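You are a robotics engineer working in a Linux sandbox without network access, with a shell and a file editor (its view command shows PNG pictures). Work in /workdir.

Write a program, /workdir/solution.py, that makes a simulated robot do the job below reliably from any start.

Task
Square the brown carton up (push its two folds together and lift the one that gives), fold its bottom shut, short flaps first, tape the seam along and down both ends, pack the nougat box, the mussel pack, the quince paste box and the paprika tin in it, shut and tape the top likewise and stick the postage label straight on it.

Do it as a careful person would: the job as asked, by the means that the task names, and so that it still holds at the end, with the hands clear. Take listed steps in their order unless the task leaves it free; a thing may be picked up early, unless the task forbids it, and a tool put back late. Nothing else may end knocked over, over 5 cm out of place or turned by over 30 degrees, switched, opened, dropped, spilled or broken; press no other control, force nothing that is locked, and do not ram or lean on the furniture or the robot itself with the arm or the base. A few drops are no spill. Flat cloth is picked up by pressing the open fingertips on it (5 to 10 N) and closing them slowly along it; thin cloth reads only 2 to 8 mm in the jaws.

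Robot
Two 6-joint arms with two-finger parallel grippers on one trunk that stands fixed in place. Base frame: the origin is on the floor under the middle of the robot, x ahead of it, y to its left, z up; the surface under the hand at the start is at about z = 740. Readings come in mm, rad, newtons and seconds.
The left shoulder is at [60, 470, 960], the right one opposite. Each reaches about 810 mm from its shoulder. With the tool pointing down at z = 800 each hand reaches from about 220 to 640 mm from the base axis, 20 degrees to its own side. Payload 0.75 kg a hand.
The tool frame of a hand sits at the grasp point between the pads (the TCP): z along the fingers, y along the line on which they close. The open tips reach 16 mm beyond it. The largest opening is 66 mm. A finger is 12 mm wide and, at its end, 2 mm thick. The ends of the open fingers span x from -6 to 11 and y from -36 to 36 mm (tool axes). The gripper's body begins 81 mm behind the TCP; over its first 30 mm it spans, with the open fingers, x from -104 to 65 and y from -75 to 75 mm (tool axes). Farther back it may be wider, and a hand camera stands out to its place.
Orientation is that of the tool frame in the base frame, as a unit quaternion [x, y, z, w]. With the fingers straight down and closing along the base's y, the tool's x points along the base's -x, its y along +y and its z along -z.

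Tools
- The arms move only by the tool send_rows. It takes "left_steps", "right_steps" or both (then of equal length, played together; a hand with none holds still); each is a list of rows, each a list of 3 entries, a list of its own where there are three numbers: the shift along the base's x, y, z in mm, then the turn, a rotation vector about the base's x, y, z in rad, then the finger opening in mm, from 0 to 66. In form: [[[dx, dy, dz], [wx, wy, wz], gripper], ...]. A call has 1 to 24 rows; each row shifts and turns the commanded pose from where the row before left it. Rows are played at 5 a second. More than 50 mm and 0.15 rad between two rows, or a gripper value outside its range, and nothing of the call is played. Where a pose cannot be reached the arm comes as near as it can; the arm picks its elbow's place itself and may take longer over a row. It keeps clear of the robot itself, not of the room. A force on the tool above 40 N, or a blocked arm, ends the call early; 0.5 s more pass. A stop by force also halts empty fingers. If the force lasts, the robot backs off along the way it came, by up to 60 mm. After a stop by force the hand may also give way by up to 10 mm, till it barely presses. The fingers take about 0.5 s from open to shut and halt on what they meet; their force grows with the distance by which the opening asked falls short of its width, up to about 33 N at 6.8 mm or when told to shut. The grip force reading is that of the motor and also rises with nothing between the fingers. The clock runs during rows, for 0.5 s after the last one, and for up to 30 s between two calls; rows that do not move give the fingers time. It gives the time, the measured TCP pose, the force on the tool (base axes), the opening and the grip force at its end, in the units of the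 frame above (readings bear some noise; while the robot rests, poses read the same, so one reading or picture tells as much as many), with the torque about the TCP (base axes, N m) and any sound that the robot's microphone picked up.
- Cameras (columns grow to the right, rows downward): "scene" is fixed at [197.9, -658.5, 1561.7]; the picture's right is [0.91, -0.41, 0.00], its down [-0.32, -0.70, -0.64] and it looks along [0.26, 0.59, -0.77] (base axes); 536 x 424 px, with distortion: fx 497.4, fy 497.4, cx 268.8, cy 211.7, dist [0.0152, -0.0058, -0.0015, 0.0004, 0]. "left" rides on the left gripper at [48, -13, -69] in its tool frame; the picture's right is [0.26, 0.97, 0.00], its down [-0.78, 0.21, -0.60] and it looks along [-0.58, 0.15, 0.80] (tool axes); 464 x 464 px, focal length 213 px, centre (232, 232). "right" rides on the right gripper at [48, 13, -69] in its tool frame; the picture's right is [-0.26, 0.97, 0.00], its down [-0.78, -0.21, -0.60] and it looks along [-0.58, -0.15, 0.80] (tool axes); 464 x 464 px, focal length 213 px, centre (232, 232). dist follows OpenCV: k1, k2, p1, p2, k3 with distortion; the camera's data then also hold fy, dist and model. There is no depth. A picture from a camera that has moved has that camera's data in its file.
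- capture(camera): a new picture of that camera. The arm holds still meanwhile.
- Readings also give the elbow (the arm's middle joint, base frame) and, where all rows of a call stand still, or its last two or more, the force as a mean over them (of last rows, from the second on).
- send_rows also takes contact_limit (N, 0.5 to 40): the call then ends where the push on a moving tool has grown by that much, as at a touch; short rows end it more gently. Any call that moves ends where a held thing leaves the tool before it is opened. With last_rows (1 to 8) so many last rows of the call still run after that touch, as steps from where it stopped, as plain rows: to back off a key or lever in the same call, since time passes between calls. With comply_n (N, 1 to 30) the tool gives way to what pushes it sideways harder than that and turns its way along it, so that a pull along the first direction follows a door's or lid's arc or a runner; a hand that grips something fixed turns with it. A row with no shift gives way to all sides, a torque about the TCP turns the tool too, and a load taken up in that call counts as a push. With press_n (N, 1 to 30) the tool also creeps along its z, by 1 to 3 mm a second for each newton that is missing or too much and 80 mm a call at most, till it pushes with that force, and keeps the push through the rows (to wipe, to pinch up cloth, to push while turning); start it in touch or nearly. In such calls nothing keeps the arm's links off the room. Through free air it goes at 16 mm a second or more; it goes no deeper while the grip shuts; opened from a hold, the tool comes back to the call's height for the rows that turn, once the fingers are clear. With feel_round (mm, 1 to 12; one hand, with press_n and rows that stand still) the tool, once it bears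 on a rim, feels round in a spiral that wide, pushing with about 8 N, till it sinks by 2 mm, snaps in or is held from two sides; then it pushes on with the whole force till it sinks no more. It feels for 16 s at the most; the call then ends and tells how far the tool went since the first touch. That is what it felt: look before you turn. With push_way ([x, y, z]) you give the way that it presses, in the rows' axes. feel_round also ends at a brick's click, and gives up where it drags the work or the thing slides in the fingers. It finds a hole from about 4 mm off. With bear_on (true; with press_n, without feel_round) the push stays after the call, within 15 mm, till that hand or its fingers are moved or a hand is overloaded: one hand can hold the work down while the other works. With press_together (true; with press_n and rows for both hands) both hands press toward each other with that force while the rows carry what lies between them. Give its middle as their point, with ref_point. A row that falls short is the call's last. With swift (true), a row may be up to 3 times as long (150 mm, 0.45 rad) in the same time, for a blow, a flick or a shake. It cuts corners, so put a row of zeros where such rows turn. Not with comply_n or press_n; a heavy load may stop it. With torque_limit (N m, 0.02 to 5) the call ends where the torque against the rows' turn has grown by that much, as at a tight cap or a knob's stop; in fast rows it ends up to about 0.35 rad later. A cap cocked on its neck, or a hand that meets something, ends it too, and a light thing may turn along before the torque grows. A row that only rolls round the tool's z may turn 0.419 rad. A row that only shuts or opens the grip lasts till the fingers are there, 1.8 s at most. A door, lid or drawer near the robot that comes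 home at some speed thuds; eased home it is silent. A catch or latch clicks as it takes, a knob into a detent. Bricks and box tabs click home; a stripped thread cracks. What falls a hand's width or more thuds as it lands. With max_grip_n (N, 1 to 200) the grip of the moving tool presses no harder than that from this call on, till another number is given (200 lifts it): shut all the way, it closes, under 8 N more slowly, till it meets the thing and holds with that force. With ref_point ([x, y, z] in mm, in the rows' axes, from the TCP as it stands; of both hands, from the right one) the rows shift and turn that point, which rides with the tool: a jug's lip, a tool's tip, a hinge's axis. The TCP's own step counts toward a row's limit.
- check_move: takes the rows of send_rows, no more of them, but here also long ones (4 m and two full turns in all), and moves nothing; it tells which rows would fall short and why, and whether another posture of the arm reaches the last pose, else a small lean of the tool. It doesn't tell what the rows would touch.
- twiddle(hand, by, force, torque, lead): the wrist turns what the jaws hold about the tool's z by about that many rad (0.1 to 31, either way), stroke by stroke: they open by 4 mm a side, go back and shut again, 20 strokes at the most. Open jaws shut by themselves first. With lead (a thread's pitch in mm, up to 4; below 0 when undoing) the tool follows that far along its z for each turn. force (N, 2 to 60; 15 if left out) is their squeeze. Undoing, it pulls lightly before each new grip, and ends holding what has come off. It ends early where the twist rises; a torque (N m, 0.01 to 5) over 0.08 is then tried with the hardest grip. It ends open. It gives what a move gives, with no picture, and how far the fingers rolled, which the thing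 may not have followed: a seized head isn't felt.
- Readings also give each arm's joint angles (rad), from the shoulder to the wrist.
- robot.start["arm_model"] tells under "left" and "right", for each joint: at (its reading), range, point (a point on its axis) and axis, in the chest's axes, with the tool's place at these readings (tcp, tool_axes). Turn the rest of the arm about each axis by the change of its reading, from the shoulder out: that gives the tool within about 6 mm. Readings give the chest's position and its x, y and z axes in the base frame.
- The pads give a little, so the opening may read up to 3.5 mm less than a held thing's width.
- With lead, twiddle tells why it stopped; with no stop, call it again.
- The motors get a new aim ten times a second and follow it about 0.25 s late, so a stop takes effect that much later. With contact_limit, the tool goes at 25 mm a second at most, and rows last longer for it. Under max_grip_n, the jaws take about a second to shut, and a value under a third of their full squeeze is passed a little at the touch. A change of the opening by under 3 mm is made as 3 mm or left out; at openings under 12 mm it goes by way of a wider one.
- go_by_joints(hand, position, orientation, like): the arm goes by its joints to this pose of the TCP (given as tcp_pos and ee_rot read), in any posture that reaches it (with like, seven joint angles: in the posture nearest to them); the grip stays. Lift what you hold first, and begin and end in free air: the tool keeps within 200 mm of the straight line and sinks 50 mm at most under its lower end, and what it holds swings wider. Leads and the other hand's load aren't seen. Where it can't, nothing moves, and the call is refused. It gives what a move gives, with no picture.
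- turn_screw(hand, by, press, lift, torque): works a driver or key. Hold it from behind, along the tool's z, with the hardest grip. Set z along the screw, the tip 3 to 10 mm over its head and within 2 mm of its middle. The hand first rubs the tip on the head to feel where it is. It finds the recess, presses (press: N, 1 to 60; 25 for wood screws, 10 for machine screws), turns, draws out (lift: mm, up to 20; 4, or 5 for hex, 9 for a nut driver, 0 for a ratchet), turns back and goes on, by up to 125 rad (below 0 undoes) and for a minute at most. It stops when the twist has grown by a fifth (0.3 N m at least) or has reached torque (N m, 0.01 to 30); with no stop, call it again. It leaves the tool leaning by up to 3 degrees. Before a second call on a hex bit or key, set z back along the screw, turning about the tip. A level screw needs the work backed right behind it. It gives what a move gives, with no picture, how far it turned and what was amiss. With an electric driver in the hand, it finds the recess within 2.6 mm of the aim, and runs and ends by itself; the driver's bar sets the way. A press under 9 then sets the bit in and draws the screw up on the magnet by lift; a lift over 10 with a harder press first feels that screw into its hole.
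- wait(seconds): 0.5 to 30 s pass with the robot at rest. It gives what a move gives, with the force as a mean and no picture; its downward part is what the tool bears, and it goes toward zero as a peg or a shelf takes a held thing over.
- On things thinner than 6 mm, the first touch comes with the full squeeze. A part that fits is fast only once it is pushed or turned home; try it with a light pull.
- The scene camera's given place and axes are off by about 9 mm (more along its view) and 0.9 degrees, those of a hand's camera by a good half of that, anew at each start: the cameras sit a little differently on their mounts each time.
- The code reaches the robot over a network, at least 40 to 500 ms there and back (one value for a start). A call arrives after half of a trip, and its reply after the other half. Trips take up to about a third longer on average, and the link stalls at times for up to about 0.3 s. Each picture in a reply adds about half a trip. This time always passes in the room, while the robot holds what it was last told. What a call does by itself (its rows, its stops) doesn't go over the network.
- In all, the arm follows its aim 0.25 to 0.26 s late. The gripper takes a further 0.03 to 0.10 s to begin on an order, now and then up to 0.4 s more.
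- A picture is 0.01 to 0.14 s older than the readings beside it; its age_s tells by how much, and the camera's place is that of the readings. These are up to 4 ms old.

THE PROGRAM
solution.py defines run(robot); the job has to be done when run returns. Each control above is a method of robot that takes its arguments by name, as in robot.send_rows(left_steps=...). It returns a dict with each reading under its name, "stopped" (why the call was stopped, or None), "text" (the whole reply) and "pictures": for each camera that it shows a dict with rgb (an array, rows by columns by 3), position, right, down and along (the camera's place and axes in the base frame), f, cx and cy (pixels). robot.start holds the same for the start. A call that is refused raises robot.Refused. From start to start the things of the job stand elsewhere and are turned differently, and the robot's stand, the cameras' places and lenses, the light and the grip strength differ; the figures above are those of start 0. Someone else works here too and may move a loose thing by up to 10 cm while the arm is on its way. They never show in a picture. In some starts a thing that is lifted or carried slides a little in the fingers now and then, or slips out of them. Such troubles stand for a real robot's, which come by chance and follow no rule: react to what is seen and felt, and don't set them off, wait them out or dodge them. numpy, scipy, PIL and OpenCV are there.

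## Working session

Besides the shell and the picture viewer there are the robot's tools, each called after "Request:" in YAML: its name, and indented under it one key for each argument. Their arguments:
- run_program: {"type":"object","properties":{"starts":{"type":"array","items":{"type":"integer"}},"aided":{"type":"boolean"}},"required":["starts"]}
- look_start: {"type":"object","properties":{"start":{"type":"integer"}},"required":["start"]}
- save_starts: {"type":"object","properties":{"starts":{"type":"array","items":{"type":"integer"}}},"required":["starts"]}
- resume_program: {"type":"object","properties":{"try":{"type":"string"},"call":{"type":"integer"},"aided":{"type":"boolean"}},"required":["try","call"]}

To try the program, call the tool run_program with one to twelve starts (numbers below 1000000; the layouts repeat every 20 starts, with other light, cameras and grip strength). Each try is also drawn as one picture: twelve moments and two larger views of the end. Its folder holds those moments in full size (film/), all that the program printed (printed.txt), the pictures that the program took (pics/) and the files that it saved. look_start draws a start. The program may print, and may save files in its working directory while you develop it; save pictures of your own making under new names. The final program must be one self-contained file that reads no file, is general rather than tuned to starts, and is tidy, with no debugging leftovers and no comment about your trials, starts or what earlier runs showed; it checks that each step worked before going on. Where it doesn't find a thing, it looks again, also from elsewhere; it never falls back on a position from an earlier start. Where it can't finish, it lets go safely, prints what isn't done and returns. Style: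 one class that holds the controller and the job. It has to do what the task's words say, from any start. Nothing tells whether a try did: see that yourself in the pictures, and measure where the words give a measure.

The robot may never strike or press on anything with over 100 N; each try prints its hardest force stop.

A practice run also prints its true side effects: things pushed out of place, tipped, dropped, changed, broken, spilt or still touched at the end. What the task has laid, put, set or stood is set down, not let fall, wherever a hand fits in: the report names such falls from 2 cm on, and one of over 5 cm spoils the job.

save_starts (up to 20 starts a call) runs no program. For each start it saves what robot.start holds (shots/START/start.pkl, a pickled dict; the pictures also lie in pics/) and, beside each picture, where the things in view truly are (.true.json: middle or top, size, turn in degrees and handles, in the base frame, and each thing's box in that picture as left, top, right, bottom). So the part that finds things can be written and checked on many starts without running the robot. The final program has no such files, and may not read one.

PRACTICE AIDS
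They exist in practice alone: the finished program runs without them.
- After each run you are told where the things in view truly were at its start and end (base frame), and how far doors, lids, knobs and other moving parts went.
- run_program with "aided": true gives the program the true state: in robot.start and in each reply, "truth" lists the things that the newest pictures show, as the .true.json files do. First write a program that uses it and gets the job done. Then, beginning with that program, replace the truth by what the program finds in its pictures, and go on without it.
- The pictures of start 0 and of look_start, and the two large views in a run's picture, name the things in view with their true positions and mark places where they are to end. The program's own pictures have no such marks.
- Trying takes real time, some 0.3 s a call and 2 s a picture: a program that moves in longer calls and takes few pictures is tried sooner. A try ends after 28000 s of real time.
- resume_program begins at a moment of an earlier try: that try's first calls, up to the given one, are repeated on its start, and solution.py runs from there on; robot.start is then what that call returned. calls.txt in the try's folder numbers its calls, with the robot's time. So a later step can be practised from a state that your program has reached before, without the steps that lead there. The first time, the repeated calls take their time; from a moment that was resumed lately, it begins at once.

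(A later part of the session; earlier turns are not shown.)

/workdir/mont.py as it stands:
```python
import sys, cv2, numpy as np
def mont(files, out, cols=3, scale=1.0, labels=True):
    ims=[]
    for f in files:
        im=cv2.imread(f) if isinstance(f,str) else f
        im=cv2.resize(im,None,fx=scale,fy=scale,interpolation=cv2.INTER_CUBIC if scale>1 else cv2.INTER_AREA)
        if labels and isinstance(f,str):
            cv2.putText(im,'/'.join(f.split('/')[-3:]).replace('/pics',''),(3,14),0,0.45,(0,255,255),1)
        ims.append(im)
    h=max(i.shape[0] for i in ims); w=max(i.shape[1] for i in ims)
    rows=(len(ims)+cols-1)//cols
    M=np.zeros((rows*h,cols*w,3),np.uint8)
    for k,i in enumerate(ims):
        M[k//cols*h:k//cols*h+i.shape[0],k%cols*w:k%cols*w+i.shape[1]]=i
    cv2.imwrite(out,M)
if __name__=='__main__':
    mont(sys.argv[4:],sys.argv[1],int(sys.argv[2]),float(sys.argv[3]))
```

```bash
cd /workdir && cat src/35_handling.py src/17_fit.py src/16_shapes.py
```

```text
    # ------------------------------------------------------------------ taking things and letting go
    # A stroke that takes a thing begins: over it, close to it, at it, lifted a little, lifted clear.

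    def approach(self, name, plan):
        """Brings a hand close to a thing, with a last look on the way; gives the stroke that plan made for it."""
        for _ in range(4):
            stroke = plan()
            self.begin(stroke, busy=self.pushing())
            moved = self.spot(name, [self.snapshot(stroke.hand)])
            if moved is None:
                self.find_again(name)
            elif moved < 15:
                stroke, before = plan(), stroke
                if stroke.hand == before.hand and np.abs(stroke.q[0] - before.q[0]).max() < 0.6:
                    self.trace([stroke], [1])
                    self.settle(stroke.hand, tolerance=1.5)
                    return stroke
        raise RuntimeError(f"the {name} cannot be got at")

    def set_about(self, *strokes):
        """Takes hands to the starts of strokes at the carton, and makes sure that it has stayed where it was."""
        self.begin(*strokes)
        self.settle(*(stroke.hand for stroke in strokes))
        self.check_carton([self.snapshot(camera) for camera in CAMERAS])

    def knead(self, stroke, mark, gap, step=8.0):
        """Goes on to a waypoint while the fingers close on a flap that slides between them."""
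        for _ in range(3):
            try:
                self.trace([stroke], [mark], step, grips={"right": gap})
                return
            except RuntimeError as stop:
                if "left the tool" not in str(stop):
                    raise

    def pinch_flap(self):
        self.set_grip("right", 0, max_grip_n=200)
        if not 0.8 < self.gap("right") < 8:
            self.set_grip("right", 36)
            raise RuntimeError("the flap was missed")

    def grasp(self, name, stroke, width, force, balls):
        """Goes on to a thing, grips it and lifts it."""
        hand = stroke.hand
        self.missed.append(stroke.rot[2])
        self.trace([stroke], [2], 10)
        if (stroke.pos[2] - self.pose(hand)[0]) @ unit(stroke.pos[2] - stroke.pos[1]) > 9:
            raise RuntimeError(f"the fingers did not get round the {name}")
        self.settle(hand)
        self.set_grip(hand, 0, 8, max_grip_n=force)
        if abs(self.gap(hand) - width) > 4.5:
            self.set_grip(hand, stroke.opening)
            raise RuntimeError(f"the {name} was missed")
        self.held[hand], self.load[hand], self.missed = name, balls, []
        if name != "gun" or name not in self.homes:
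            self.homes[name] = stroke, self.things[name]
        self.world = {key: b for key, b in self.world.items() if not key.startswith(name)}
        self.trace([stroke], [3], 6)
        self.trace([stroke], [4], 15)

    def let_go(self, hand, opening):
        self.set_grip(hand, opening, 4)
        self.unload(hand)

    def unload(self, hand):
        self.load[hand], self.point[hand] = np.zeros((0, 4)), TIP
        return self.held.pop(hand)

    def put_back(self, hand):
        """Sets what a hand holds down where it was taken from; the gun, where it lay at first."""
        name = self.held[hand]
        stroke, thing = self.homes[name]
        self.travel(hand, stroke.q[4], pace=0.7)
        self.trace([stroke], [3])
        self.settle(hand)
        self.glide({hand: [(stroke.pos[2] - 3 * Z, stroke.rot[2])]}, 6)
        self.let_go(hand, stroke.opening)
        self.note(name, thing.shape, thing.place)
        self.trace([stroke], [1, 0])

    def withdraw(self, hand):
        """Stops a hand pushing or pinching, and backs it off by the freest way."""
        if self.push[hand].any():
            self.press({hand: np.zeros(3)}, 2)
        if hand not in self.held:
            self.point[hand] = TIP
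        if hand not in self.held and self.gap(hand) > 1.5 and self.grip[hand] < OPEN:
            self.set_grip(hand, min(self.gap(hand) + 25, OPEN))
        pos, rot = self.goal(hand)
        if self.clearance(hand, self.joints(hand)) > 30:
            return
        back = -rot[:, 2]
        ways = unit(np.array([Z, back, Z + back, Z + 2 * back * [1, 1, 0], 3 * Z + back]))
        q = inverse(hand, pos + ways[:, None] * np.linspace(5, 70, 14)[:, None], np.broadcast_to(rot, (5, 14, 3, 3)),
                    self.aim[hand][4] + self.offset[hand][4] < 0)
        room = self.clearance(hand, np.nan_to_num(q))
        merit = np.where(np.isnan(q).any((1, 2)), -np.inf, (room + 4 * np.minimum(room, 0)).mean(-1) + 6 * ways[:, 2])
        self.shift(hand, 70 * ways[np.argmax(merit)], step=15)

    def free_hands(self):
        """Gets both hands clear and empty; gives the things that have slipped from them, and where."""
        for hand in self.held:
            with suppress(*self.troubles):
                self.set_grip(hand, 0, 8)
        lost = [(self.tip(hand), self.unload(hand)) for hand in self.emptied()]
        for step in (self.withdraw, self.withdraw, self.put_back):
            for hand in ("right", "left"):
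                if step == self.withdraw or hand in self.held:
                    with suppress(*self.troubles):
                        step(hand)
        return lost

    def dare(self, stuck):
        """Where no way was found, the plans from then on accept a little less room."""
        self.daring = min(self.daring + 3 * stuck, 9)

    def attempt(self, step, *arguments):
        """Tries a step; where it fails, frees the hands and looks how things stand."""
        before, readings = self.carton, self.now
        try:
            step(*arguments)
        except self.troubles as trouble:
            print(f"{step.__name__}: {trouble}")
            self.dare(self.now is readings or "cannot get there" in str(trouble))
            for point, name in self.free_hands():
                self.find_again(name, point)
            self.see_anyhow(before)


def carton_shape(carton):
    """The edges of a carton as it is folded, with its origin below its middle at zero height."""
    carton, edges = changed(carton, pos=carton.pos * Z), []
    for index in range(4):
        w = wall(carton, index)
        corners = w.middle + np.outer([-0.5, 0.5, 0.5, -0.5], w.along * w.length)
        corners += np.outer([-1, -1, 1, 1], carton.rot[:, 1] * HINGE[index])
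        edges += [strokes(corners + face, np.roll(corners, 1, 0) + face, 14) for face in (0, BOARD * w.out)]
        edges += [flap_edges(carton, end, index, rim=carton.flaps[end, index] < 80 or index % 2) for end in (BOTTOM, TOP)]
    return Record(boxes=list(carton_boxes(carton).values()), edges=np.vstack(edges), spots=np.zeros((0, 9)))


def flap_edges(carton, end, index, angle=None, rim=True):
    """The edges of both faces of a flap; the rim of a long flap that is shut may lie under tape."""
    f = flap(carton, end, index, angle)
    root = f.hinge + np.outer((-0.5, 0.5), f.along * f.length)
    edge = root + FLAP * f.way
    starts, ends = np.array([root[0], edge[1], edge[0]][:2 + rim]), np.array([edge[0], root[1], edge[1]][:2 + rim])
    return np.vstack([strokes(starts + face, ends + face, 14) for face in (0, BOARD * f.out)])


def fit_leaning(fit, colour, views):
    """The best fit of a box near a rough one, at any height and lean."""
    size, fit = 2 * fit.shape.boxes[0].half, changed(fit, lean=np.zeros(2))
    for step, first in ((20, 0), (10, 0), (5, 1), (2.5, 1)):
        leans = fit.lean + step * np.column_stack(grid([0, -1, 1], [0, -1, 1]))
        fit = best_of(changed(refine(solid(size, colour, *lean), fit.place, views, True, first), lean=lean) for lean in leans)
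    return fit


def fit_flaps(carton, end, views):
    """The carton with the flaps of one end at the angles at which their edges show best; no flap folds itself far in."""
    for index in (FRONT, BACK, RIGHT, LEFT):
        if index % 2 and carton.flaps[end, [FRONT, BACK]].max() > 35:
            break
        angles = np.arange(-69, np.clip(carton.flaps[end, index] + 55, 55, 100), 3.0)
        edges = np.array([flap_edges(carton, end, index, angle) for angle in angles])
        others = [b for name, b in carton_boxes(carton).items() if name != f"carton flap {end}{index}"]
        score = 0.07 * np.exp(-((angles - carton.flaps[end, index]) / 20) ** 2)
        for view in views:
            votes, known = edge_votes(view, edges[..., :3], edges[..., 3:], 1)
            score += ((votes - 0.15 * known) * ~hidden(edges[..., :3], view.pos, others)).mean(-1) / len(views)
        carton = folded(carton, end, {index: angles[np.argmax(score)]})
    return carton


def tape_shares(carton, end, views):
    """For each half of an end's seam and each end wall's rim that is in sight, the share that is warmer than the card beside it."""
    along, up, across = carton.rot.T * [[1], [2 * end - 1], [1]]
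    top, boxes, shares = carton.pos + up * (HINGE[FRONT] + BOARD / 2), carton_boxes(carton).values(), []
    for way in (along, -along):
        for line, out in ((top + np.outer(np.linspace(5, HALF_LONG - 5, 12), way), up),
                          (top + HALF_LONG * way - np.outer(np.linspace(9, 34, 6), up), way)):
            points, seen = line + np.outer([-6, 0, 6, -58, 58], across)[:, None], []
            for view in views:
                pixels = project(view, points)
                known = (sample(view.clear, pixels) > 0.99) & ~hidden(points + 2 * out, view.pos, boxes)
                warmth = sample(view.tone, pixels)[..., 1:].sum(-1)
                if known[:3].mean() > 0.4 and known[3:].any() and unit(view.pos - line[0]) @ out > 0.25:
                    seen.append((warmth[:3][known[:3]] > np.median(warmth[3:][known[3:]]) + 0.09).mean())
            shares += sorted(seen)[-1:]
    return shares


def fit_carton(guess, views, reach=24.0, swing=12.0, loose=(), shear=0.0):
    """The carton that fits the views best near a guess, and how well it fits.

    Where one of the ends in loose is up, its flaps may stand at other angles than guessed. The
    folds may be off by up to shear degrees.
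    """
    def at(carton, place):
        return changed(turned(carton, spin(Z, place[3])), pos=place[:3] + carton.pos * Z)

    def polish(carton, first):
        fit = refine(carton_shape(carton), vec(*carton.pos[:2], 0, 0), views, first=first)
        return changed(at(carton, fit.place), score=fit.edge)

    def sheared(carton, by):
        lowest = carton_points(carton)[:, 2].min()
        carton = changed(carton, angle=carton.angle + by)
        carton = turned(carton, spin(Z, by / 3 * carton.rot[2, 1]))
        return changed(carton, pos=carton.pos + (lowest - carton_points(carton)[:, 2].min()) * Z)

    shifts, starts = np.arange(-reach, reach + 1, 8.0), []
    places = np.column_stack(grid(guess.pos[0] + shifts, guess.pos[1] + shifts, [0], np.arange(-swing, swing + 1, 4.0)))
    places = places[norm(places[:, :2] - guess.pos[:2]) < reach + 6]
    for by in np.arange(-(shear // 10), shear // 10 + 1) * 10:
        carton = sheared(guess, by)
        shape = carton_shape(carton)
        shape.edges = shape.edges[::3]
        edge = agreement(shape, places, views, 0, vec(*guess.pos[:2], 0, 0))[0]
        for _ in range(3):
            place = places[np.argmax(edge)]
            starts.append((edge.max(), at(carton, place)))
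            edge[(norm(places[:, :2] - place[:2]) < 14) & (np.abs(places[:, 3] - place[3]) < 9)] = -1
    fits = []
    for _, carton in sorted(starts, key=lambda start: -start[0])[:3]:
        carton = polish(carton, 0)
        for step in (4.0, 1.5):
            if upper_end(guess) in loose and abs(guess.rot[2, 1]) > 0.9:
                carton = fit_flaps(changed(carton, flaps=guess.flaps), upper_end(guess), views)
            carton = best_of(polish(sheared(carton, by), 1) for by in ((0, -step, step) if shear else (0,)))
        fits.append(carton)
    return best_of(fits)

def solid(size, colour, roll=0.0, pitch=0.0):
    """The shape of a box that stands on its origin, or leans about it."""
    lean = spin(Y, pitch) @ spin(X, roll)
    b = box(size[2] / 2 * lean[:, 2], size, lean)
    marks = spots(colour, *(np.linspace(6 - half, half - 6, count) for half, count in zip(b.half, (5, 3))), size[2])
    marks[:, :3] = marks[:, :3] @ lean.T
    return Record(boxes=[b], edges=box_edges(b), spots=marks)


def sides_up(size, colour):
    """The shapes of a box on each of the sides on which it may come to rest."""
    return [solid((*sorted(np.delete(size, up), reverse=True), size[up]), colour) for up in range(3) if size[up] < 80]


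def gun_shape():
    """The tape gun on its side, with its origin at the height of its middle."""
    boxes = gun_boxes(np.zeros(3), np.eye(3))
    rim = [ring((35, 9, 27), 54), ring((35, 9, 27), 38)]
    marks = [spots("red", [-140, -110, -80, -50], [-18], 14), spots("red", [15, 55], [-11, 29], 29),
             spots("orange", [-11, 81], [9], 29), spots("orange", [35], [-37, 55], 29)]
    return Record(boxes=[box((35, 9, 0), (76, 76, 52)), boxes["gun handle"]], spots=np.vstack(marks),
                  edges=np.vstack(rim + [box_edges(boxes["gun handle"])]))


def label_shape(ground="slate"):
    """The label on a ground of some colour; its x points from the free end to the yellow band."""
    band = strokes([(40, -38, 0)], [(40, 38, 0)])
    marks = [spots("white", [-50, -15, 15], [-34, 34], 0), spots("yellow", [48], [-33, 0, 33], 0),
             spots(ground, [0, 65], [-48, 48], 0)]
    return Record(boxes=[], edges=np.vstack([box_edges(box((0, 0, 0), LABEL + (0,)), 6), band]), spots=np.vstack(marks))


def flat_shape():
    """The flat carton; its x points from the fold at the short upper wall to the other fold."""
    long, wide, top = (LENGTH + WIDTH) / 2, HINGE[0] + FLAP, 2 * BOARD
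    slots = strokes([(WIDTH - long, s * HINGE[0], top) for s in (-1, 1)], [(WIDTH - long, s * wide, top) for s in (-1, 1)], 4)
    return Record(boxes=[], edges=np.vstack([box_edges(box((0, 0, top), (2 * long, 2 * wide, 0)), 12), slots]),
                  spots=spots("card", np.linspace(-160, 160, 5), [-105, 0, 105], top))


def tray_shape(size, inside=None):
    """A white board or basin on the wooden table, by its upper rim."""
    edges = box_edges(box((0, 0, size[2]), (size[0], size[1], 0)), 14)
    rim = edges[::3]
    outward = np.abs(rim[:, [4, 3, 5]]) * np.sign(rim[:, :3])
    marks = [np.hstack([rim[:, :3] + outward * by, np.tile(np.ravel(COLOURS[colour]), (len(rim), 1))])
             for colour, by in ((("white", -6), ("wood", 12)) if inside is None else (("white", -5),))]
    if inside:
        marks.append(spots(inside, [-30, 0, 30], [-40, 0, 40], size[2] - 10))
    return Record(boxes=[], edges=edges, spots=np.vstack(marks))


def leaflet_box(place):
    """The leaflet that leans back from its lower edge at place."""
    rot = spin(Z, place[3]) @ spin(Y, -60.5)
    return box(place[:3] + rot @ vec(152, 0, -10), (304, 423, 20), rot)


def leaflet_shape():
    b = leaflet_box(np.zeros(4))
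    marks = spots("white", [12, 150], [-200, -100, 0, 100, 200], 0)
    marks[:, :3] = marks[:, :3] @ b.rot.T
    return Record(boxes=[], edges=box_edges(box(b.rot[:, 0] * 152, (304, 423, 0), b.rot), 14), spots=marks)


def table_edge_shape():
    return Record(boxes=[], edges=strokes([(0, -400, 0)], [(0, 400, 0)], 20),
                  spots=spots("wood", [10], np.linspace(-400, 400, 15), 0))
```

```bash
cd /workdir && cat src/70_pack.py src/90_job.py src/14_match.py; cat dev.py stub_dev.py
```

```text
    # ------------------------------------------------------------------ packing

    def plan_spread(self, carton):
        """Each hand bends a long flap outward, so that a hand fits in."""
        strokes = []
        for hand, index in long_sides(carton).items():
            inward, start = SIDE[hand] * lid(carton)[2], np.clip(carton.flaps[TOP, index], -30, 25)
            rot, tilt, _, roll = tool_options([15, 22, 30, 38, 46], heading(inward) + np.arange(-75, 76, 15))
            across = np.degrees(np.arctan2(rot[..., 2] @ inward, -rot[:, 2, 2]))
            pos = [on_flap(flap(carton, TOP, index, angle), -1, rot)
                   for angle in np.r_[start + 15, start + 15, np.linspace(start, -95, 7)]]
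            pos = [pos[0] + 50 * Z, *pos[1:], pos[-1] + 60 * Z - 15 * inward, pos[-1] + 110 * Z]
            cost = np.where(across < 39, (tilt + across) / 20 + 2 * (roll == 0), np.inf)
            strokes.append(self.choose(hand, np.stack(pos, 1), rot[:, None], cost, 12, 0, opening=0,
                                       ignore=(f"carton flap {TOP}{index}",), beside=strokes and strokes[0]))
        return strokes

    def spread(self):
        strokes = self.plan_spread(self.carton)
        self.set_about(*strokes)
        self.trace(strokes, [1], 20)
        self.trace(strokes, range(2, 9), 10)
        self.call("wait", seconds=3)
        self.believe(folded(self.carton, TOP, {FRONT: -52, BACK: -52}))
        self.trace(strokes, [9, 10], 15)
        self.see_carton(loose=[TOP])

    def size_of(self, name):
        return 2 * self.things[name].shape.boxes[0].half

    def plan_move(self, hand, name, place, grips, there=None, turning=None, heights=()):
        """Takes a thing at its place by one of some grips, and sets it down there, turned so, from some heights."""
        path = [(there + (turning @ grips.held_pos[..., None])[..., 0] + height, turning @ grips.held_rot) for height in heights]
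        if place is not None:
            lying = spin(Z, place[3]) @ self.things[name].shape.boxes[0].rot
            path = [(place[:3] + grips.pos @ lying.T + z * Z, lying @ grips.rot) for z in (85, 25, 0, 15, 70)] + path
        width = self.size_of(name)[1]
        cost = grips.cost + sum(1.5 * (norm(rotvec(path[2][1] @ rot.T)) < 0.15) for rot in self.missed)
        stroke = self.choose(hand, *stacked(path), cost, 12, -4, leap=[4] * (len(path) > 5),
                             opening=min(width + 10, OPEN), touch=(name, "table", "board", f"carton flap {BOTTOM}"))
        return changed(stroke, grip=picked(grips, stroke.index), opening=min(width + 22, OPEN))

    def plan_pack(self, carton, name, hand, place=None):
        """Things at the ends go in leaning about their inner lower edge, to keep the hand off the short flaps."""
        (_, ahead, left), size, way = lid(carton), self.size_of(name), np.sign(SLOTS[name][0])
        grips = box_grips(size, [-16, -8, 0, 8, 16], [-16, -8, 0, 8, 16])
        i, lean, yaw = grid(np.arange(len(grips.pos)), [12, 16, 20, 24] if way else [0], [0, 180])
        leaning, half = spin(left, -way * lean), way * size[1] / 2 * ahead
        return self.plan_move(hand, name, place, changed(picked(grips, i), cost=grips.cost[i] + lean / 8),
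                              self.slot(carton, name)[:3] - half + leaning @ half,
                              leaning @ spin(Z, heading(left) + yaw),
                              [z * Z - way * inward * ahead for z, inward in ((195, 8), (110, 8), (30, 4), (0, 0))])

    def plan_relay(self, hand, name, spot=None):
        """Takes a thing however it can be reached, to set it down at a spot."""
        size, place = self.size_of(name), self.things[name].place
        grips = box_grips(size, np.arange(-48, 49, 12), vec(-0.2, 0, 0.2) * size[0], np.arange(-20, 21, 10), [-16, 0, 16])
        if spot is None:
            return self.plan_move(hand, name, place, grips)
        i, yaw = grid(np.arange(len(grips.pos)), [0, 180])
        return self.plan_move(hand, name, place, picked(grips, i), spot[:3], spin(Z, spot[3] + yaw), np.outer([70, 35, 12, -3], Z))

    def slot(self, carton, name):
        """The place for a thing in the carton: its own, or where that is too small for it, on top of what is there."""
        (_, ahead, left), size = lid(carton), self.size_of(name)
        along, aside = SLOTS[name]
        aside = np.sign(aside) * min(abs(aside), (WIDTH - size[0]) / 2 - 4)
        place = vec(*(carton.pos + along * ahead + aside * left)[:2], self.table + 2 * BOARD, heading(left))
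        footprint = placed(plane(*np.outer(size[:2], np.linspace(-0.46, 0.46, 7)), 10).reshape(-1, 3), place)
        for b in self.inside.values():
            if box_distance(b, (footprint - carton.pos) @ carton.rot).min() < 0 and not along:
                return vec(*(carton.pos + np.clip(carton.rot @ b.centre @ left, -30, 30) * left)[:2],
                           place[2] + 2 * b.half[2], place[3])
        return place

    def meeting_spots(self):
        """Spots of the table where the left hand could leave a thing for the right one, and how bad each is."""
        points = plane(np.arange(max(self.table_edge + 45, 240), 560, 15), np.arange(-260, 260, 15), self.table).reshape(-1, 3)
        bad = sum(np.maximum(norm((points - shoulder(hand))[:, :2]) - reach, 0) / 15
                  for hand, reach in (("left", 610), ("right", 560)))
        for height, wanted in ((20, 80), (70, 80), (110, 110), (150, 110)):
            room = [box_distance(b, points + height * Z) for name, b in self.world.items()
                    if not name.startswith(("table", "board"))]
            bad = bad + np.maximum(wanted - np.min(room, 0), 0) / 15
        rim = np.abs(self.on_board(points))
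        return points, bad + np.maximum(35 - rim, 0) / 3

    def best_spot(self, name, points, bad, strain):
        """The place of least strain where a thing lies flat and free at one of the less bad points, or None."""
        edges = self.things[name].shape.edges[:, :3]
        i, yaw = grid(np.argsort(bad)[:200], np.arange(0, 180, 15))
        places = np.column_stack([points[i], yaw])
        within = self.on_board(placed(edges, places))
        places[:, 2] += TRAY * (within.min(-1) > 0)
        good = ((within.min(-1) > 0) | (within.max(-1) < -8)) & (self.room_for(placed(edges, places) + 20 * Z) > 17)
        found = []
        for count, place in enumerate(places[good][np.argsort((bad[i] + 2 * self.rng.random(len(i)))[good])][:200]):
            if count > 25 and found:
                break
            with suppress(RuntimeError):
                found.append((strain(place), count, place))
        return min(found)[2] if found else None

    def meeting_spot(self, hand, name):
        """The place where a hand best leaves a thing for the right one to pack, or None."""
        return self.best_spot(name, *self.meeting_spots(), lambda place: (
            self.plan_pack(self.carton, name, "right", place).strain + self.plan_relay(hand, name, place).strain))

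    def parking_spot(self, hand, name, due):
        """A place on the board where a thing is well away from the one that is due, or None."""
        points = self.meeting_spots()[0]
        points = points[self.on_board(points) > 20]
        return self.best_spot(name, points, -norm(points - self.things[due].place[:3]) / 20,
                              lambda place: self.plan_relay(hand, name, place).strain)

    def move_good(self, name, plan, place):
        stroke, size = self.approach(name, plan), self.size_of(name)
        hand, grip = stroke.hand, stroke.grip
        self.grasp(name, stroke, size[1], 15, fill(box((size[2] / 2 * Z - grip.held_pos) @ grip.held_rot, size, grip.held_rot.T), 12))
        self.travel(hand, stroke.q[5], pace=0.8)
        for j, step in ((6, 20), (7, 12)):
            self.trace([stroke], [j], step)
            self.settle(hand)
        self.trace([stroke], [8], 6)
        self.let_go(hand, min(size[1] + 10, OPEN))
        self.note(name, solid(size, GOODS[name][1]), place)
        self.trace([stroke], [7, 6, 5], 15)
        if self.spot(name, [self.snapshot(hand)]) is None:
            self.find_again(name)

    def easiest(self, plan):
        """The stroke of the hand that can best carry out a plan, or None."""
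        strokes = []
        for hand in SIDE:
            with suppress(RuntimeError):
                strokes.append(plan(hand))
        return min(strokes, key=lambda stroke: stroke.strain, default=None)

    def relay(self, name, find_spot):
        """Moves a thing to a spot outside the carton; tells whether there was a way to."""
        taking = self.easiest(lambda hand: self.plan_relay(hand, name))
        spot = find_spot(taking.hand, name) if taking else None
        if spot is not None:
            self.move_good(name, lambda: self.plan_relay(taking.hand, name, spot), spot)
        return spot is not None

    def pack_next(self):
        """Takes a thing to the carton, or to where the hand that reaches into the carton can take it.

        The things for the carton's ends go in first; one that is not yet due is moved only to make way.
        What has fallen on other things comes before them.
        """
        waiting = sorted((name for name in GOODS if name not in self.inside),
                         key=lambda name: self.things[name].place[2] < self.table + TRAY + 6)
        due = [name for name in waiting if SLOTS[name][0]] or waiting[:1]
        for name in due:
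            def plan(hand):
                return self.plan_pack(self.carton, name, hand, self.things[name].place)

            packing = self.easiest(plan)
            if (not packing or (packing.strain > 12 and name not in self.passed)) and self.relay(name, self.meeting_spot):
                self.passed.add(name)
                return
            if packing:
                self.move_good(name, lambda: plan(packing.hand), self.slot(self.carton, name))
                self.see_carton(loose=[TOP], hands=[packing.hand])
                return
        others = set(waiting) - self.parked - {due[0]}
        for name in sorted(others, key=lambda other: norm(self.things[other].place[:2] - self.things[due[0]].place[:2])):
            if self.relay(name, lambda hand, name: self.parking_spot(hand, name, due[0])):
                self.parked.add(name)
                return
        raise RuntimeError(f"no hand can take the {due[0]}")

    def pack(self):
        def whole_plan(carton):
            strokes = [self.plan_pack(carton, name, "right") for name in list(GOODS)[:2]]
            return strokes + [Record(strain=2 * self.meeting_spots()[1].min())]

        for _ in range(3):
            if self.carton.flaps[TOP, [FRONT, BACK]].max() > -30:
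                self.bring(self.plan_spread, self.carry, (380, -150, -20))
                self.attempt(self.spread)
        if not self.inside:
            self.bring(whole_plan, self.carry, (380, -280, -10), (35, 70, 15))
        for _ in range(24):
            self.attempt(self.pack_next)
            for name in GOODS:
                if name not in self.inside and self.within(self.things[name].place):
                    b, carton = self.world.pop(name), self.carton
                    self.inside[name] = box((b.centre - carton.pos) @ carton.rot, 2 * b.half, carton.rot.T @ b.rot)
            self.imagine(self.carton)
            if len(self.inside) == len(GOODS):
                return
        raise RuntimeError("not all things are in the carton")
    # ------------------------------------------------------------------ the job

    def steps(self):
        return {"looking over the table": self.survey,
                "squaring the carton up": self.square_up,
                "shutting and taping its bottom": lambda: self.shut(BOTTOM),
                "turning it over": self.turn_over,
                "packing it": self.pack,
                "shutting and taping its top": lambda: self.shut(TOP),
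                "sticking the label on": self.stick_label}

    def work(self):
        steps = self.steps()
        try:
            for name in list(steps):
                steps[name]()
                del steps[name]
        except self.troubles as trouble:
            print(f"Stopped, as {trouble}. Not done: {', '.join(steps)}.")
        self.free_hands()
        for hand in SIDE:
            with suppress(*self.troubles):
                self.rest(hand)


def run(robot):
    Packer(robot).work()

def edge_fields(view):
    """Three ever sharper maps of how surely an edge runs through each pixel, by its doubled angle."""
    smooth = cv2.GaussianBlur(view.tone, (0, 0), 0.6)
    across, down = (cv2.Sobel(smooth, cv2.CV_32F, 1 - k, k) / 8 for k in range(2))
    xx, yy, xy = ((a * b).sum(-1) for a, b in ((across, across), (down, down), (across, down)))
    field = np.stack([xx - yy, 2 * xy], -1) * (view.clear / (xx + yy + 0.03 ** 2))[..., None]
    return [np.dstack([cv2.GaussianBlur(field, (0, 0), blur), view.clear]) for blur in (3.0, 1.5, 0.7)]


def strokes(starts, ends, step=9.0):
    """Points along straight edges, each with the edge's direction: rows of six numbers."""
    rows = []
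    for start, end in zip(np.array(starts, float), np.array(ends, float)):
        count = max(int(norm(end - start) / step), 1)
        part = (np.arange(count)[:, None] + 0.5) / count
        rows.append(np.hstack([start + part * (end - start), np.tile(unit(end - start), (count, 1))]))
    return np.vstack(rows)


def box_edges(b, step=9.0):
    """The edges of a box; those of a thin one are the rim of its middle plane."""
    half = np.where(b.half < 2.5, 0, b.half)
    corners = np.unique(np.array(list(itertools.product((-1, 1), repeat=3))) * half, axis=0)
    pairs = np.array([(p, q) for p, q in itertools.combinations(corners, 2) if (p != q).sum() == 1])
    return strokes(*(pairs @ b.rot.T + b.centre).swapaxes(0, 1), step)


def ring(centre, radius):
    corners = vec(*centre) + radius * spin(Z, np.arange(0, 361, 12.0)) @ X
    return strokes(corners[:-1], corners[1:], radius)


def spots(colour, xs, ys, z):
    """Places on a level face, each with the tones that it should show and their spread."""
    points = plane(xs, ys, z).reshape(-1, 3)
    return np.hstack([points, np.tile(np.ravel(COLOURS[colour]), (len(points), 1))])


def hidden(points, eye, boxes):
    """Which points lie behind one of the boxes as seen from eye."""
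    way = unit(eye - points)
    result = np.zeros(points.shape[:-1], bool)
    for b in boxes:
        start, slope = (points - b.centre) @ b.rot, way @ b.rot + 1e-9
        first, last = np.sort([(side * (b.half - 0.4) - start) / slope for side in (-1, 1)], 0)
        result |= np.maximum(first.max(-1), 0) < last.min(-1)
    return result


def edge_votes(view, points, ways, level):
    """How well edges show at points of the world (-1 to 1), and whether the view can tell."""
    pixels = project(view, points)
    way = project(view, points + ways) - pixels
    x, y = way[..., 0], way[..., 1]
< truncated lines 278-310 >
...ots) + 1e-6)


def best_views(shape, place, views, count=8):
    """The views that show a thing best."""
    points = placed(shape.edges[:, :3], place)
    worth = [sample(v.clear, project(v, points)).mean() * v.focal[0] / max(norm(v.pos - place[:3]), 250) for v in views]
    return [views[i] for i in np.argsort(worth)[::-1][:count] if worth[i] > 0]


def refine(shape, place, views, height=False, first=0):
    """Moves a shape from a rough place to where it fits best; gives the place and how well it fits."""
    views = best_views(shape, place, views)
    degree = np.degrees(1 / norm(shape.edges[:, :2]).mean())
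    moves = np.column_stack(grid(*[[0, -1, 1]] * 2, [0, -1, 1] if height else [0], [0, -degree, degree]))
    for level, step in ((0, 5.0), (1, 2.0), (2, 1.0), (2, 0.4))[first:]:
        for _ in range(8):
            edge, colour = agreement(shape, place + step * moves, views, level, place)
            best = np.argmax(edge + 0.3 * colour * (level == 0))
            place = place + step * moves[best]
            if not best:
                break
    return Record(shape=shape, place=place, edge=edge[best], colour=colour[best], score=edge[best] + 0.6 * colour[best])


def best_of(fits):
    return max(fits, key=lambda fit: fit.score)


def search(shape, views, low, high, z, yaws, tries=4):
    """The best fit of a shape whose origin lies within a level rectangle."""
    step = np.clip(norm(shape.edges[:, :2]).mean() / 8, 7, 12)
    places = np.column_stack(grid(np.arange(low[0], high[0], step), np.arange(low[1], high[1], step), [z], yaws))
    marks = shape.spots[::len(shape.spots) // 8 + 1]
    if len(places) > 3000:
        merit = []
        for some in np.array_split(places, len(places) // 3000):
            points = placed(marks[:, :3], some)
            votes, known = np.sum([colour_votes(view, points, marks[:, 3:]) for view in views], 0)
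            merit.append((votes / (known + 0.5)).sum(-1))
        places = places[np.argsort(np.concatenate(merit))[-3000:]]
    edge, colour = agreement(shape, places, views, 0)
    score, fits = edge + 0.3 * colour, []
    for _ in range(tries):
        place = places[np.argmax(score)]
        fits.append(refine(shape, place, views))
        score[(norm(places[:, :2] - place[:2]) < 2.5 * step) & (np.abs(places[:, 3] - place[3]) < 25)] = -1
    return best_of(fits)
import sys, glob, pickle, time, traceback, os, copy
sys.path.insert(0,'/workdir')
import build
_src=build.source(); _core='/workdir/v/core_%x.py'%(__import__('zlib').crc32(_src.encode()))
if not os.path.exists(_core): open(_core,'w').write(_src)
exec(compile(_src,_core,'exec'))
np.set_printoptions(suppress=True,precision=2,linewidth=200)
_log=None
def say(*a):
    global _log
    if _log is None: _log=open('log.txt','w')
    print(*a,file=_log,flush=True)
I=lambda v:' '.join('%.0f'%x for x in np.ravel(v))
def carton_truth(truth,old=None):
    T={t['name'].replace('brown carton ',''):t for t in truth}
    ths=[T[n]['now'] if n[0] in 'lr' else 180-T[n]['now'] for n in T if n.endswith(' wall')]
    if not ths and old is None: return None
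    th=ths[0] if ths else old.angle; e=vec(np.cos(np.radians(th)),0,np.sin(np.radians(th))); m=vec(e[2],0,-e[0])
    C={'front':-72.5*e-1.85*Z,'back':72.5*e+1.85*Z,'left':-105*X-1.85*m,'right':105*X+1.85*m}
    P,Q=[],[]
    for n,t in T.items():
        w=n.split()
        if n=='brown carton': P.append(C['front']);Q.append(t['centre'])
        elif n.endswith(' wall'): P.append(C[w[0]]);Q.append(t['centre'])
        elif n.endswith(' flap'): P.append(C[w[0]]+Y*(48.5 if w[0] in('front','back') else 45)*(1 if w[1]=='top' else -1));Q.append(t['pivot'])
    P,Q=np.array(P),np.array(Q,float)
    if len(P)<3: return None
    R=Rotation.align_vectors(Q-Q.mean(0),P-P.mean(0))[0].as_matrix(); c=Q.mean(0)-R@P.mean(0)
    F=np.zeros((2,4)) if old is None else old.flaps.copy(); seen=np.zeros((2,4),bool)
    for n,t in T.items():
        if n.endswith(' flap'): ij=int(n.split()[1]=='top'),'frbl'.index(n[0]); F[ij]=t['now']; seen[ij]=True
    return Record(pos=c,rot=R,angle=th,flaps=F,seen=seen,res=np.abs(P@R.T+c-Q).max())
TN={'label':'postage label','gun':'red tape gun'}
def kstr(k): return 'c %s yaw %.1f up %s th %.0f fl %s | %s'%(I(k.pos),heading(k.rot[:,0]),I(k.rot[2]*100),k.angle,I(k.flaps[0]),I(k.flaps[1]))
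def slim(v): return changed(v,tone=None,edges=None,clear=np.packbits(v.clear>0.5))
def fat(v,white):
    v=changed(v,clear=np.unpackbits(v.clear)[:v.rgb.shape[0]*v.rgb.shape[1]].reshape(v.rgb.shape[:2]).astype('f')); v.tone=(tones(v.rgb)-white[v.camera][0])*white[v.camera][1]; v.edges=edge_fields(v); return v
class Dev(Packer):
    verbose=False; depth=0
    def __init__(s,robot):
        s.n=0; s.truth={}; s.fresh=[]; s.T=np.eye(3),np.zeros(3); s.done=[]; s.k=None; s.npic=0
        Packer.__init__(s,robot); st=robot.start
        if st['t']>0:
            for f in sorted(glob.glob('/workdir/runs/*/ck_%.2f.pkl'%st['t']))[::-1]:
                d=pickle.load(open(f,'rb'))
                if all(np.allclose(d['now'][h+'_tcp_pos'],st[h+'_tcp_pos'],atol=.5) for h in SIDE):
                    d.pop('now'); s.__dict__.update(d); s.sealed=set(s.sealed); s.taped|=s.sealed; s.fix(); say('loaded',f); break
            else: print('NO CHECKPOINT'); raise SystemExit
    def fix(s):
        s.passed=set(s.passed)
        if isinstance(s.inside,list):
            k=s.carton; s.inside={n:box((s.world['carton with '+n].centre-k.pos)@k.rot,2*s.world['carton with '+n].half,k.rot.T@s.world['carton with '+n].rot) for n in s.inside}
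    def ck(s,name=''):
        s.call('wait',seconds=.5)
        d={k:v for k,v in s.__dict__.items() if k not in('robot','troubles','verbose','depth','until')}
        pickle.dump(d,open('ck_%.2f.pkl'%s.now['t'],'wb')); say('CK',name,'call',s.n,'t %.0f'%s.now['t'])
    def call(s,name,**kw):
        try: r=Packer.call(s,name,**kw)
        except s.robot.Refused as e: say('  REFUSED',name,e); raise
        s.n+=1
        if name=='capture':
            s.fresh=[t for t in s.fresh if t['t']>s.now['t']-25]+[dict(t,t=s.now['t']) for t in r.get('truth',[])]
            for t in r.get('truth',[]): s.truth[t['name']]=t
        if r.get('stopped'): say('  [%d] STOPPED'%s.n,r['stopped'][:140])
        for k in r:
            if 'out of reach' in k or ('heard' in k and str(r[k]).replace('rip','').strip(', ')): say('  [%d] !'%s.n,k[:30],r[k])
        return r
    def rep(s,*hs,tag=''):
        out=[]
        for h in hs:
            p,R=s.pose(h); pc,Rc=s.goal(h)
            out.append(f"{h[0]} {I(p)} e {I(p-pc)} F {I(s.now[h+'_force'])}"+(f" gap {s.gap(h)}" if s.grip[h]<66 else ''))
        say(f"    [{s.n}]",tag,' | '.join(out),str(s.now.get('heard','')))
    def follow(s,paths,*a,**k):
        Packer.follow(s,paths,*a,**k)
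        if s.verbose and sys._getframe(1).f_code.co_name not in('pass_through','settle'): s.rep(*paths,tag=where())
    def mine(s,p): return s.T[0]@vec(*p)+s.T[1]
    def true_carton(s):
        last=max([t['t'] for t in s.fresh]+[0]); k=carton_truth([t for t in s.fresh if t['t']>=last-12],s.k)
        if k is None: return None
        s.k=k; return changed(k,pos=s.mine(k.pos),rot=s.T[0]@k.rot)
    def state(s,tag=''):
        s.call('capture',camera='scene'); k=s.true_carton(); say('    ',tag,'true',k and kstr(k)); return k
    def centre(s,n):
        t=s.things[n]; return t.place[:3]+(spin(Z,t.place[3])@t.shape.boxes[0].centre if n in GOODS else 0)
    def align(s):
        ns=[n for n in s.things if TN.get(n,n) in s.truth]; k=carton_truth(list(s.truth.values()))
        if not ns: return
        P=np.array([s.truth[TN.get(n,n)]['centre'] for n in ns]+[k.pos]); Q=np.array([s.centre(n) for n in ns]+[s.carton.pos])
        R=Rotation.align_vectors((Q-Q.mean(0))*[1,1,0],(P-P.mean(0))*[1,1,0])[0].as_matrix(); t=Q.mean(0)-R@P.mean(0); t[2]=s.table-TABLE; s.T=R,t
        say('frame: yaw %.1f shift at centre'%heading(R[:,0]),I(s.mine((400,-150,740))-(400,-150,740)),'res',[I(r) for r in P@R.T+t-Q],'edge %.0f'%s.table_edge,[n for n in('leaflet','basin') if n not in s.world])
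    def map_table(s,views):
        Packer.map_table(s,views); s.align(); say('offsets',[np.degrees(s.offset[h]) for h in SIDE],kstr(s.carton))
    def match_carton(s,guesses,views,**f):
        t0=time.process_time(); k=Packer.match_carton(s,guesses,views,**f); t=s.true_carton()
        pickle.dump(dict(guesses=guesses,views=[slim(v) for v in views],f=f,white=s.white,true=t,fit=k,table=s.table,world=s.world),open('fit_%04d.pkl'%s.n,'wb'))
        say('   [%d] fit %.2f'%(s.n,k.score),kstr(k),'(%s, %.0f s)'%(''.join(v.camera[0] for v in views),time.process_time()-t0))
        if t: say('         true   ',kstr(t),' err',I(k.pos-t.pos),'%.1f'%wrap(heading(k.rot[:,0])-heading(t.rot[:,0]),360))
        return k
    def place_flat(s,fit):
        Packer.place_flat(s,fit); t=s.true_carton(); say('   flat e %.2f c %.2f'%(fit.edge,fit.colour),kstr(s.carton),'| true',t and kstr(t))
    def spot(s,n,views,*a):
        old=s.things[n]; r=Packer.spot(s,n,views,*a); t=s.truth.get(TN.get(n,n)); f=refine(s.things[n].shape,s.things[n].place,views,first=3)
        pickle.dump(dict(name=n,thing=old,views=[slim(v) for v in views],white=s.white,true=t and dict(t,mine=s.mine(t['centre'])),table=s.table,world=s.world),open('spot_%04d.pkl'%s.n,'wb'))
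        say('   [%d] spot'%s.n,n,'moved',r and '%.1f'%r,'e %.2f c %.2f'%(f.edge,f.colour),I(s.things[n].place),*(['err',I(s.centre(n)-s.mine(t['centre'])),'%.1f'%wrap(s.things[n].place[3]-t['yaw']-heading(s.T[0][:,0]),90),'tilt',t['tilt']] if t else [])); return r
    def move_good(s,n,plan,place): say('   move',n,I(s.things[n].place),'->',I(place)); return Packer.move_good(s,n,plan,place)
    def tape_cover(s):
        r=Packer.tape_cover(s); say('   tape cover',np.array(r)); return r
    def best_place(s,plan,usual,spread):
        t0=time.process_time(); pl,l=Packer.best_place(s,plan,usual,spread); k=put_at(s.carton,*pl)
        say('  place',I(k.pos[:2]),'%.0f'%wrap(heading(k.rot[:,0]),180),'strain %.1f'%l,'now',I(s.carton.pos[:2]),'%.0f'%wrap(heading(s.carton.rot[:,0]),180),'strain %.1f'%s.strain(plan,s.carton),'(%.0f s)'%(time.process_time()-t0)); return pl,l
    def attempt(s,step,*a):
        name=step.__name__+' '+' '.join(str(x) if not isinstance(x,Record) else I(x.pos[:2]) for x in a)
        s.ck(name)
        if getattr(s,'until',None) and s.until(s,name): raise SystemExit
        def logged(*a):
            try: step(*a)
            except s.troubles as e: s.fails=getattr(s,'fails',0)+1; say('  FAILED',name,':',e,'@',' < '.join('%s:%d'%(f.name,f.lineno) for f in traceback.extract_tb(e.__traceback__)[::-1][:5] if 'core' in f.filename)); raise
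        logged.__name__=step.__name__
        return Packer.attempt(s,logged,*a)
    def steps(s):
        def wrapped(n,f):
            def g():
                say('==',n,'t %.0f'%s.now['t'])
                try: f()
                except s.troubles as e: say('GAVE UP',e,'@',' < '.join('%s:%d'%(f.name,f.lineno) for f in traceback.extract_tb(e.__traceback__)[::-1][:6] if 'core' in f.filename)); raise
                s.done.append(n)
            return g
        return {n:wrapped(n,f) for n,f in Packer.steps(s).items() if n not in s.done}
def where():
    f=sys._getframe(1)
    while f and f.f_code.co_name in('follow','glide','trace','shift','press','set_grip','roll_to','where'): f=f.f_back
    return '%s:%d'%(f.f_code.co_name,f.f_lineno)
def why(d,h,q,opening=None,touch=(),ignore=()):
    c,r,soft=d.balls(h,q,opening); out=[]
    for n,b in d.world.items():
        if n.startswith(tuple(ignore)): continue
        f=soft if n.startswith(tuple(touch)) else 0; D=box_distance(b,c[...,f:,:])-r[f:]; j,m=np.unravel_index(D.argmin(),D.shape)
        p,R=forward(h,q[j]); out.append((D.min(),n,j,I((c[j,m+f]-p)@R)))
    return '; '.join('%s %.0f @%d (%s)'%(n,x,j,l) for x,n,j,l in sorted(out)[:2])
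def go(robot,until=None,verbose=True,**kw):
    d=Dev(robot); d.until=until; d.verbose=verbose; d.__dict__.update(kw)
    try: d.work()
    except SystemExit: pass
    except Exception: say(traceback.format_exc()); print(traceback.format_exc()[-300:])
    say('end t %.0f calls %d'%(d.now['t'],d.n)); return d
def choose_dev(s,hand,pos,rot,cost=0.0,want=20.0,least=3.0,leap=(),opening=OPEN,touch=(),ignore=(),beside=None):
    st=[];f=sys._getframe(1)
    while f and len(st)<8: st.append(f.f_code.co_name); f=f.f_back
    talk=getattr(s,'talk',True) and not set(st)&{'strain','way_to_stand','reach_toward','best_spot','peek','easiest'} and st[3:4]!=['pack_good'] or getattr(s,'talk',0)==2
    try: b=Packer.choose(s,hand,pos,rot,cost,want,least,leap,opening,touch,ignore,beside)
    except RuntimeError:
        if talk:
            try: b=Packer.choose(s,hand,pos,rot,cost,want,-200,leap,opening,touch,ignore); say('   no option',hand,sys._getframe(1).f_code.co_name,why(s,hand,b.q,opening,touch,ignore))
            except RuntimeError:
                P,R=np.broadcast_arrays(np.asarray(pos,float)[...,None],rot); q=np.concatenate([inverse(hand,P[...,0],R,f) for f in(0,1)]); r=q-s.offset[hand]
                say('   no option',hand,sys._getframe(1).f_code.co_name,'of',len(q),'reach',(q[...,2]>ELBOW_BEND+.43).sum(0),'limits',((np.minimum(r-LOW,HIGH-r).min(-1)>.05)&(np.abs(r[...,4])>.2)&(q[...,2]>ELBOW_BEND+.43)).sum(0))
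        raise
    if talk and s.clearance(hand,b.q,opening,touch,ignore+('arm',)).min()<min(want,10)-5: say('   tight',hand,sys._getframe(1).f_code.co_name,why(s,hand,b.q,opening,touch,ignore))
    return b
Dev.choose=choose_dev
def roll_dev(d,*marks,**k):
    if not getattr(d,'probing',True) or not hasattr(d.robot,'capture'): return Packer.roll_to(d,*marks,**k)
    v=d.verbose; d.verbose=False; n=len(d.heard)
    try: Packer.roll_to(d,*marks,**k)
    finally: d.verbose=v
    top,ahead,left=lid(d.carton); F=np.column_stack([ahead,left,Z]); h=''.join(w[0] for w in d.heard[n:].replace('rip','rip ').replace('snap','snap ').replace(',','').split()).upper()
    line='%-12s enc %s gap %.1f'%(I(marks[-1]),I((d.tip('right')-top)@F),d.gap('right'))
    if marks[-1][2]>45 or marks[-1][1]<-35 or marks[-1][0]==30:
        t={x['name']:x for x in d.call('capture',camera='scene').get('truth',[])}.get('red tape gun')
        if t and d.k:
            top2,a2,l2=lid(changed(d.k,pos=d.mine(d.k.pos),rot=d.T[0]@d.k.rot)); F2=np.column_stack([a2,l2,Z]); c=(d.mine(t['centre'])-top2)@F2; w=unit(c-(d.mine(t['handles'][0])-top2)@F2)
            side=unit(np.cross(w,-Y)); side=side*np.sign(np.cross(w,side)@-Y); x=np.cos(.185)*w-np.sin(.185)*side; y=np.sin(.185)*w+np.cos(.185)*side
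            line+=' | true %s lean %.0f tilt %s G %.0f'%(I(c+141.5*x-50.5*y),np.degrees(np.arctan2(x[0],-x[2])),t['tilt'],d.now['right_grasp_force'])
    say('    [%d] roll'%d.n,line,h)
Dev.roll_to=roll_dev
exec(open('/workdir/dev.py').read())
def run(robot): go(robot,probing=False,until=lambda s,n:getattr(s,'fails',0)>=5 or s.now['t']>2400)
```

```bash
cd /workdir && ls runs/148_start271/ runs/148_start271/pics | grep -v json | tail -70 | tr '\n' ' '; echo; wc -l runs/148_start271/calls.txt; tail -130 runs/148_start271/calls.txt | cut -c1-150 | head -140
```

```text
328_left.png 329_right.png 330_scene.png 342_left.png 344_right.png 346_scene.png 350_left.png 351_right.png 352_scene.png 360_right.png 361_scene.png 363_right.png 364_scene.png 369_left.png 371_right.png 372_scene.png 375_left.png 376_right.png 377_scene.png 384_left.png 386_right.png 387_scene.png 391_left.png 392_right.png 393_scene.png 401_right.png 402_scene.png 404_right.png 405_scene.png 410_left.png 412_right.png 413_scene.png 416_left.png 417_right.png 418_scene.png 425_left.png 427_right.png 428_scene.png 434_left.png 435_right.png 436_scene.png 444_right.png 445_scene.png 447_right.png 448_scene.png 453_left.png 455_right.png 456_scene.png 459_left.png 460_right.png 461_scene.png 468_left.png 470_right.png 471_scene.png 475_left.png 476_right.png 477_scene.png 485_right.png 486_scene.png 488_right.png 489_scene.png 494_left.png 496_right.png 497_scene.png 500_left.png 501_right.png 502_scene.png 509_left.png 511_right.png 512_scene.png 
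481 runs/148_start271/calls.txt
352 758.7 s send_rows
353 759.1 s capture
354 759.6 s capture
355 763.1 s send_rows
356 765.6 s send_rows
357 767.0 s send_rows
358 767.4 s capture
359 767.9 s capture
360 768.7 s capture
361 771.1 s send_rows
362 774.4 s send_rows
363 776.1 s send_rows
364 779.2 s send_rows
365 780.9 s send_rows
366 782.6 s send_rows
367 785.1 s send_rows
368 785.5 s capture
369 786.1 s capture
370 791.6 s send_rows
371 792.0 s capture
372 792.5 s capture
373 795.4 s send_rows
374 797.2 s send_rows
375 800.7 s send_rows
376 803.5 s send_rows
377 803.9 s capture
378 808.6 s send_rows
379 808.9 s capture
380 809.5 s capture
381 823.6 s send_rows
382 825.0 s send_rows
383 825.3 s capture
384 825.9 s capture
385 826.5 s capture
386 829.4 s send_rows
387 831.1 s send_rows
388 833.5 s send_rows
389 835.2 s send_rows
390 836.5 s send_rows
391 838.4 s send_rows
392 838.8 s capture
393 842.7 s send_rows
394 843.1 s capture
395 843.7 s capture
396 847.3 s send_rows
397 850.2 s send_rows
398 851.5 s send_rows
399 852.8 s send_rows
400 854.1 s send_rows
401 854.5 s capture
402 855.1 s capture
403 855.6 s capture
404 858.0 s send_rows
405 861.3 s send_rows
406 863.0 s send_rows
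407 866.1 s send_rows
408 867.8 s send_rows
409 869.5 s send_rows
410 872.0 s send_rows
411 872.4 s capture
412 873.0 s capture
413 878.5 s send_rows
414 878.9 s capture
415 879.5 s capture
416 882.3 s send_rows
417 884.2 s send_rows
418 887.8 s send_rows
419 889.7 s send_rows
420 890.1 s capture
421 894.9 s send_rows
422 895.4 s capture
423 896.0 s capture
424 911.1 s send_rows
425 912.3 s send_rows
426 912.7 s capture
427 913.3 s capture
428 913.9 s capture
429 916.1 s send_rows
430 917.8 s send_rows
431 920.3 s send_rows
432 922.0 s send_rows
433 923.3 s send_rows
434 924.6 s send_rows
435 925.0 s capture
436 929.0 s send_rows
437 929.3 s capture
438 930.0 s capture
439 933.4 s send_rows
440 937.1 s send_rows
441 938.4 s send_rows
442 938.8 s capture
443 939.4 s capture
444 939.9 s capture
445 942.2 s send_rows
446 945.5 s send_rows
447 947.3 s send_rows
448 950.4 s send_rows
449 952.1 s send_rows
450 953.8 s send_rows
451 956.4 s send_rows
452 956.7 s capture
453 957.4 s capture
454 962.7 s send_rows
455 963.0 s capture
456 963.6 s capture
457 966.4 s send_rows
458 968.3 s send_rows
459 971.8 s send_rows
460 974.6 s send_rows
461 975.0 s capture
462 979.9 s send_rows
463 980.3 s capture
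464 980.8 s capture
465 996.4 s send_rows
466 997.8 s send_rows
467 998.1 s capture
468 998.7 s capture
469 999.4 s capture
470 1001.4 s send_rows
471 1003.1 s send_rows
472 1005.6 s send_rows
473 1007.2 s send_rows
474 1008.5 s send_rows
475 1010.0 s send_rows
476 1010.4 s capture
477 1014.3 s send_rows
478 1014.7 s capture
479 1015.3 s capture
480 1021.2 s send_rows
481 1024.4 s send_rows
```

```bash
cd /workdir && P=runs/148_start271/pics; ls $P | grep -v json | tr '\n' ' '; python3 mont.py v/m.png 4 0.8 $P/330_scene.png $P/346_scene.png $P/352_scene.png $P/361_scene.png $P/372_scene.png $P/377_scene.png $P/387_scene.png $P/393_scene.png $P/402_scene.png $P/413_scene.png $P/418_scene.png $P/428_scene.png
```

```text
000_left.png 000_right.png 000_scene.png 008_left.png 011_left.png 013_left.png 016_left.png 020_left.png 023_left.png 025_left.png 028_left.png 030_left.png 035_left.png 042_right.png 045_right.png 048_right.png 050_right.png 053_right.png 057_right.png 059_right.png 062_right.png 065_right.png 069_right.png 073_scene.png 080_left.png 081_right.png 082_scene.png 093_left.png 095_right.png 096_scene.png 102_left.png 103_right.png 105_scene.png 116_left.png 118_right.png 119_scene.png 123_left.png 124_right.png 125_scene.png 136_left.png 138_right.png 139_scene.png 145_left.png 146_right.png 147_scene.png 174_left.png 177_right.png 178_scene.png 184_left.png 185_right.png 186_scene.png 196_left.png 199_right.png 200_scene.png 204_left.png 205_right.png 206_scene.png 237_left.png 239_right.png 240_scene.png 245_left.png 246_right.png 247_scene.png 251_left.png 253_right.png 254_scene.png 258_left.png 259_right.png 260_scene.png 268_left.png 270_right.png 271_scene.png 277_left.png 278_right.png 279_scene.png 288_left.png 291_right.png 292_scene.png 295_left.png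 296_right.png 297_scene.png 304_left.png 306_right.png 307_scene.png 310_left.png 311_right.png 312_scene.png 322_left.png 324_right.png 325_scene.png 328_left.png 329_right.png 330_scene.png 342_left.png 344_right.png 346_scene.png 350_left.png 351_right.png 352_scene.png 360_right.png 361_scene.png 363_right.png 364_scene.png 369_left.png 371_right.png 372_scene.png 375_left.png 376_right.png 377_scene.png 384_left.png 386_right.png 387_scene.png 391_left.png 392_right.png 393_scene.png 401_right.png 402_scene.png 404_right.png 405_scene.png 410_left.png 412_right.png 413_scene.png 416_left.png 417_right.png 418_scene.png 425_left.png 427_right.png 428_scene.png 434_left.png 435_right.png 436_scene.png 444_right.png 445_scene.png 447_right.png 448_scene.png 453_left.png 455_right.png 456_scene.png 459_left.png 460_right.png 461_scene.png 468_left.png 470_right.png 471_scene.png 475_left.png 476_right.png 477_scene.png 485_right.png 486_scene.png 488_right.png 489_scene.png 494_left.png 496_right.png 497_scene.png 500_left.png 501_right.png 502_scene.png 509_left.png 511_right.png 512_scene.png 
```

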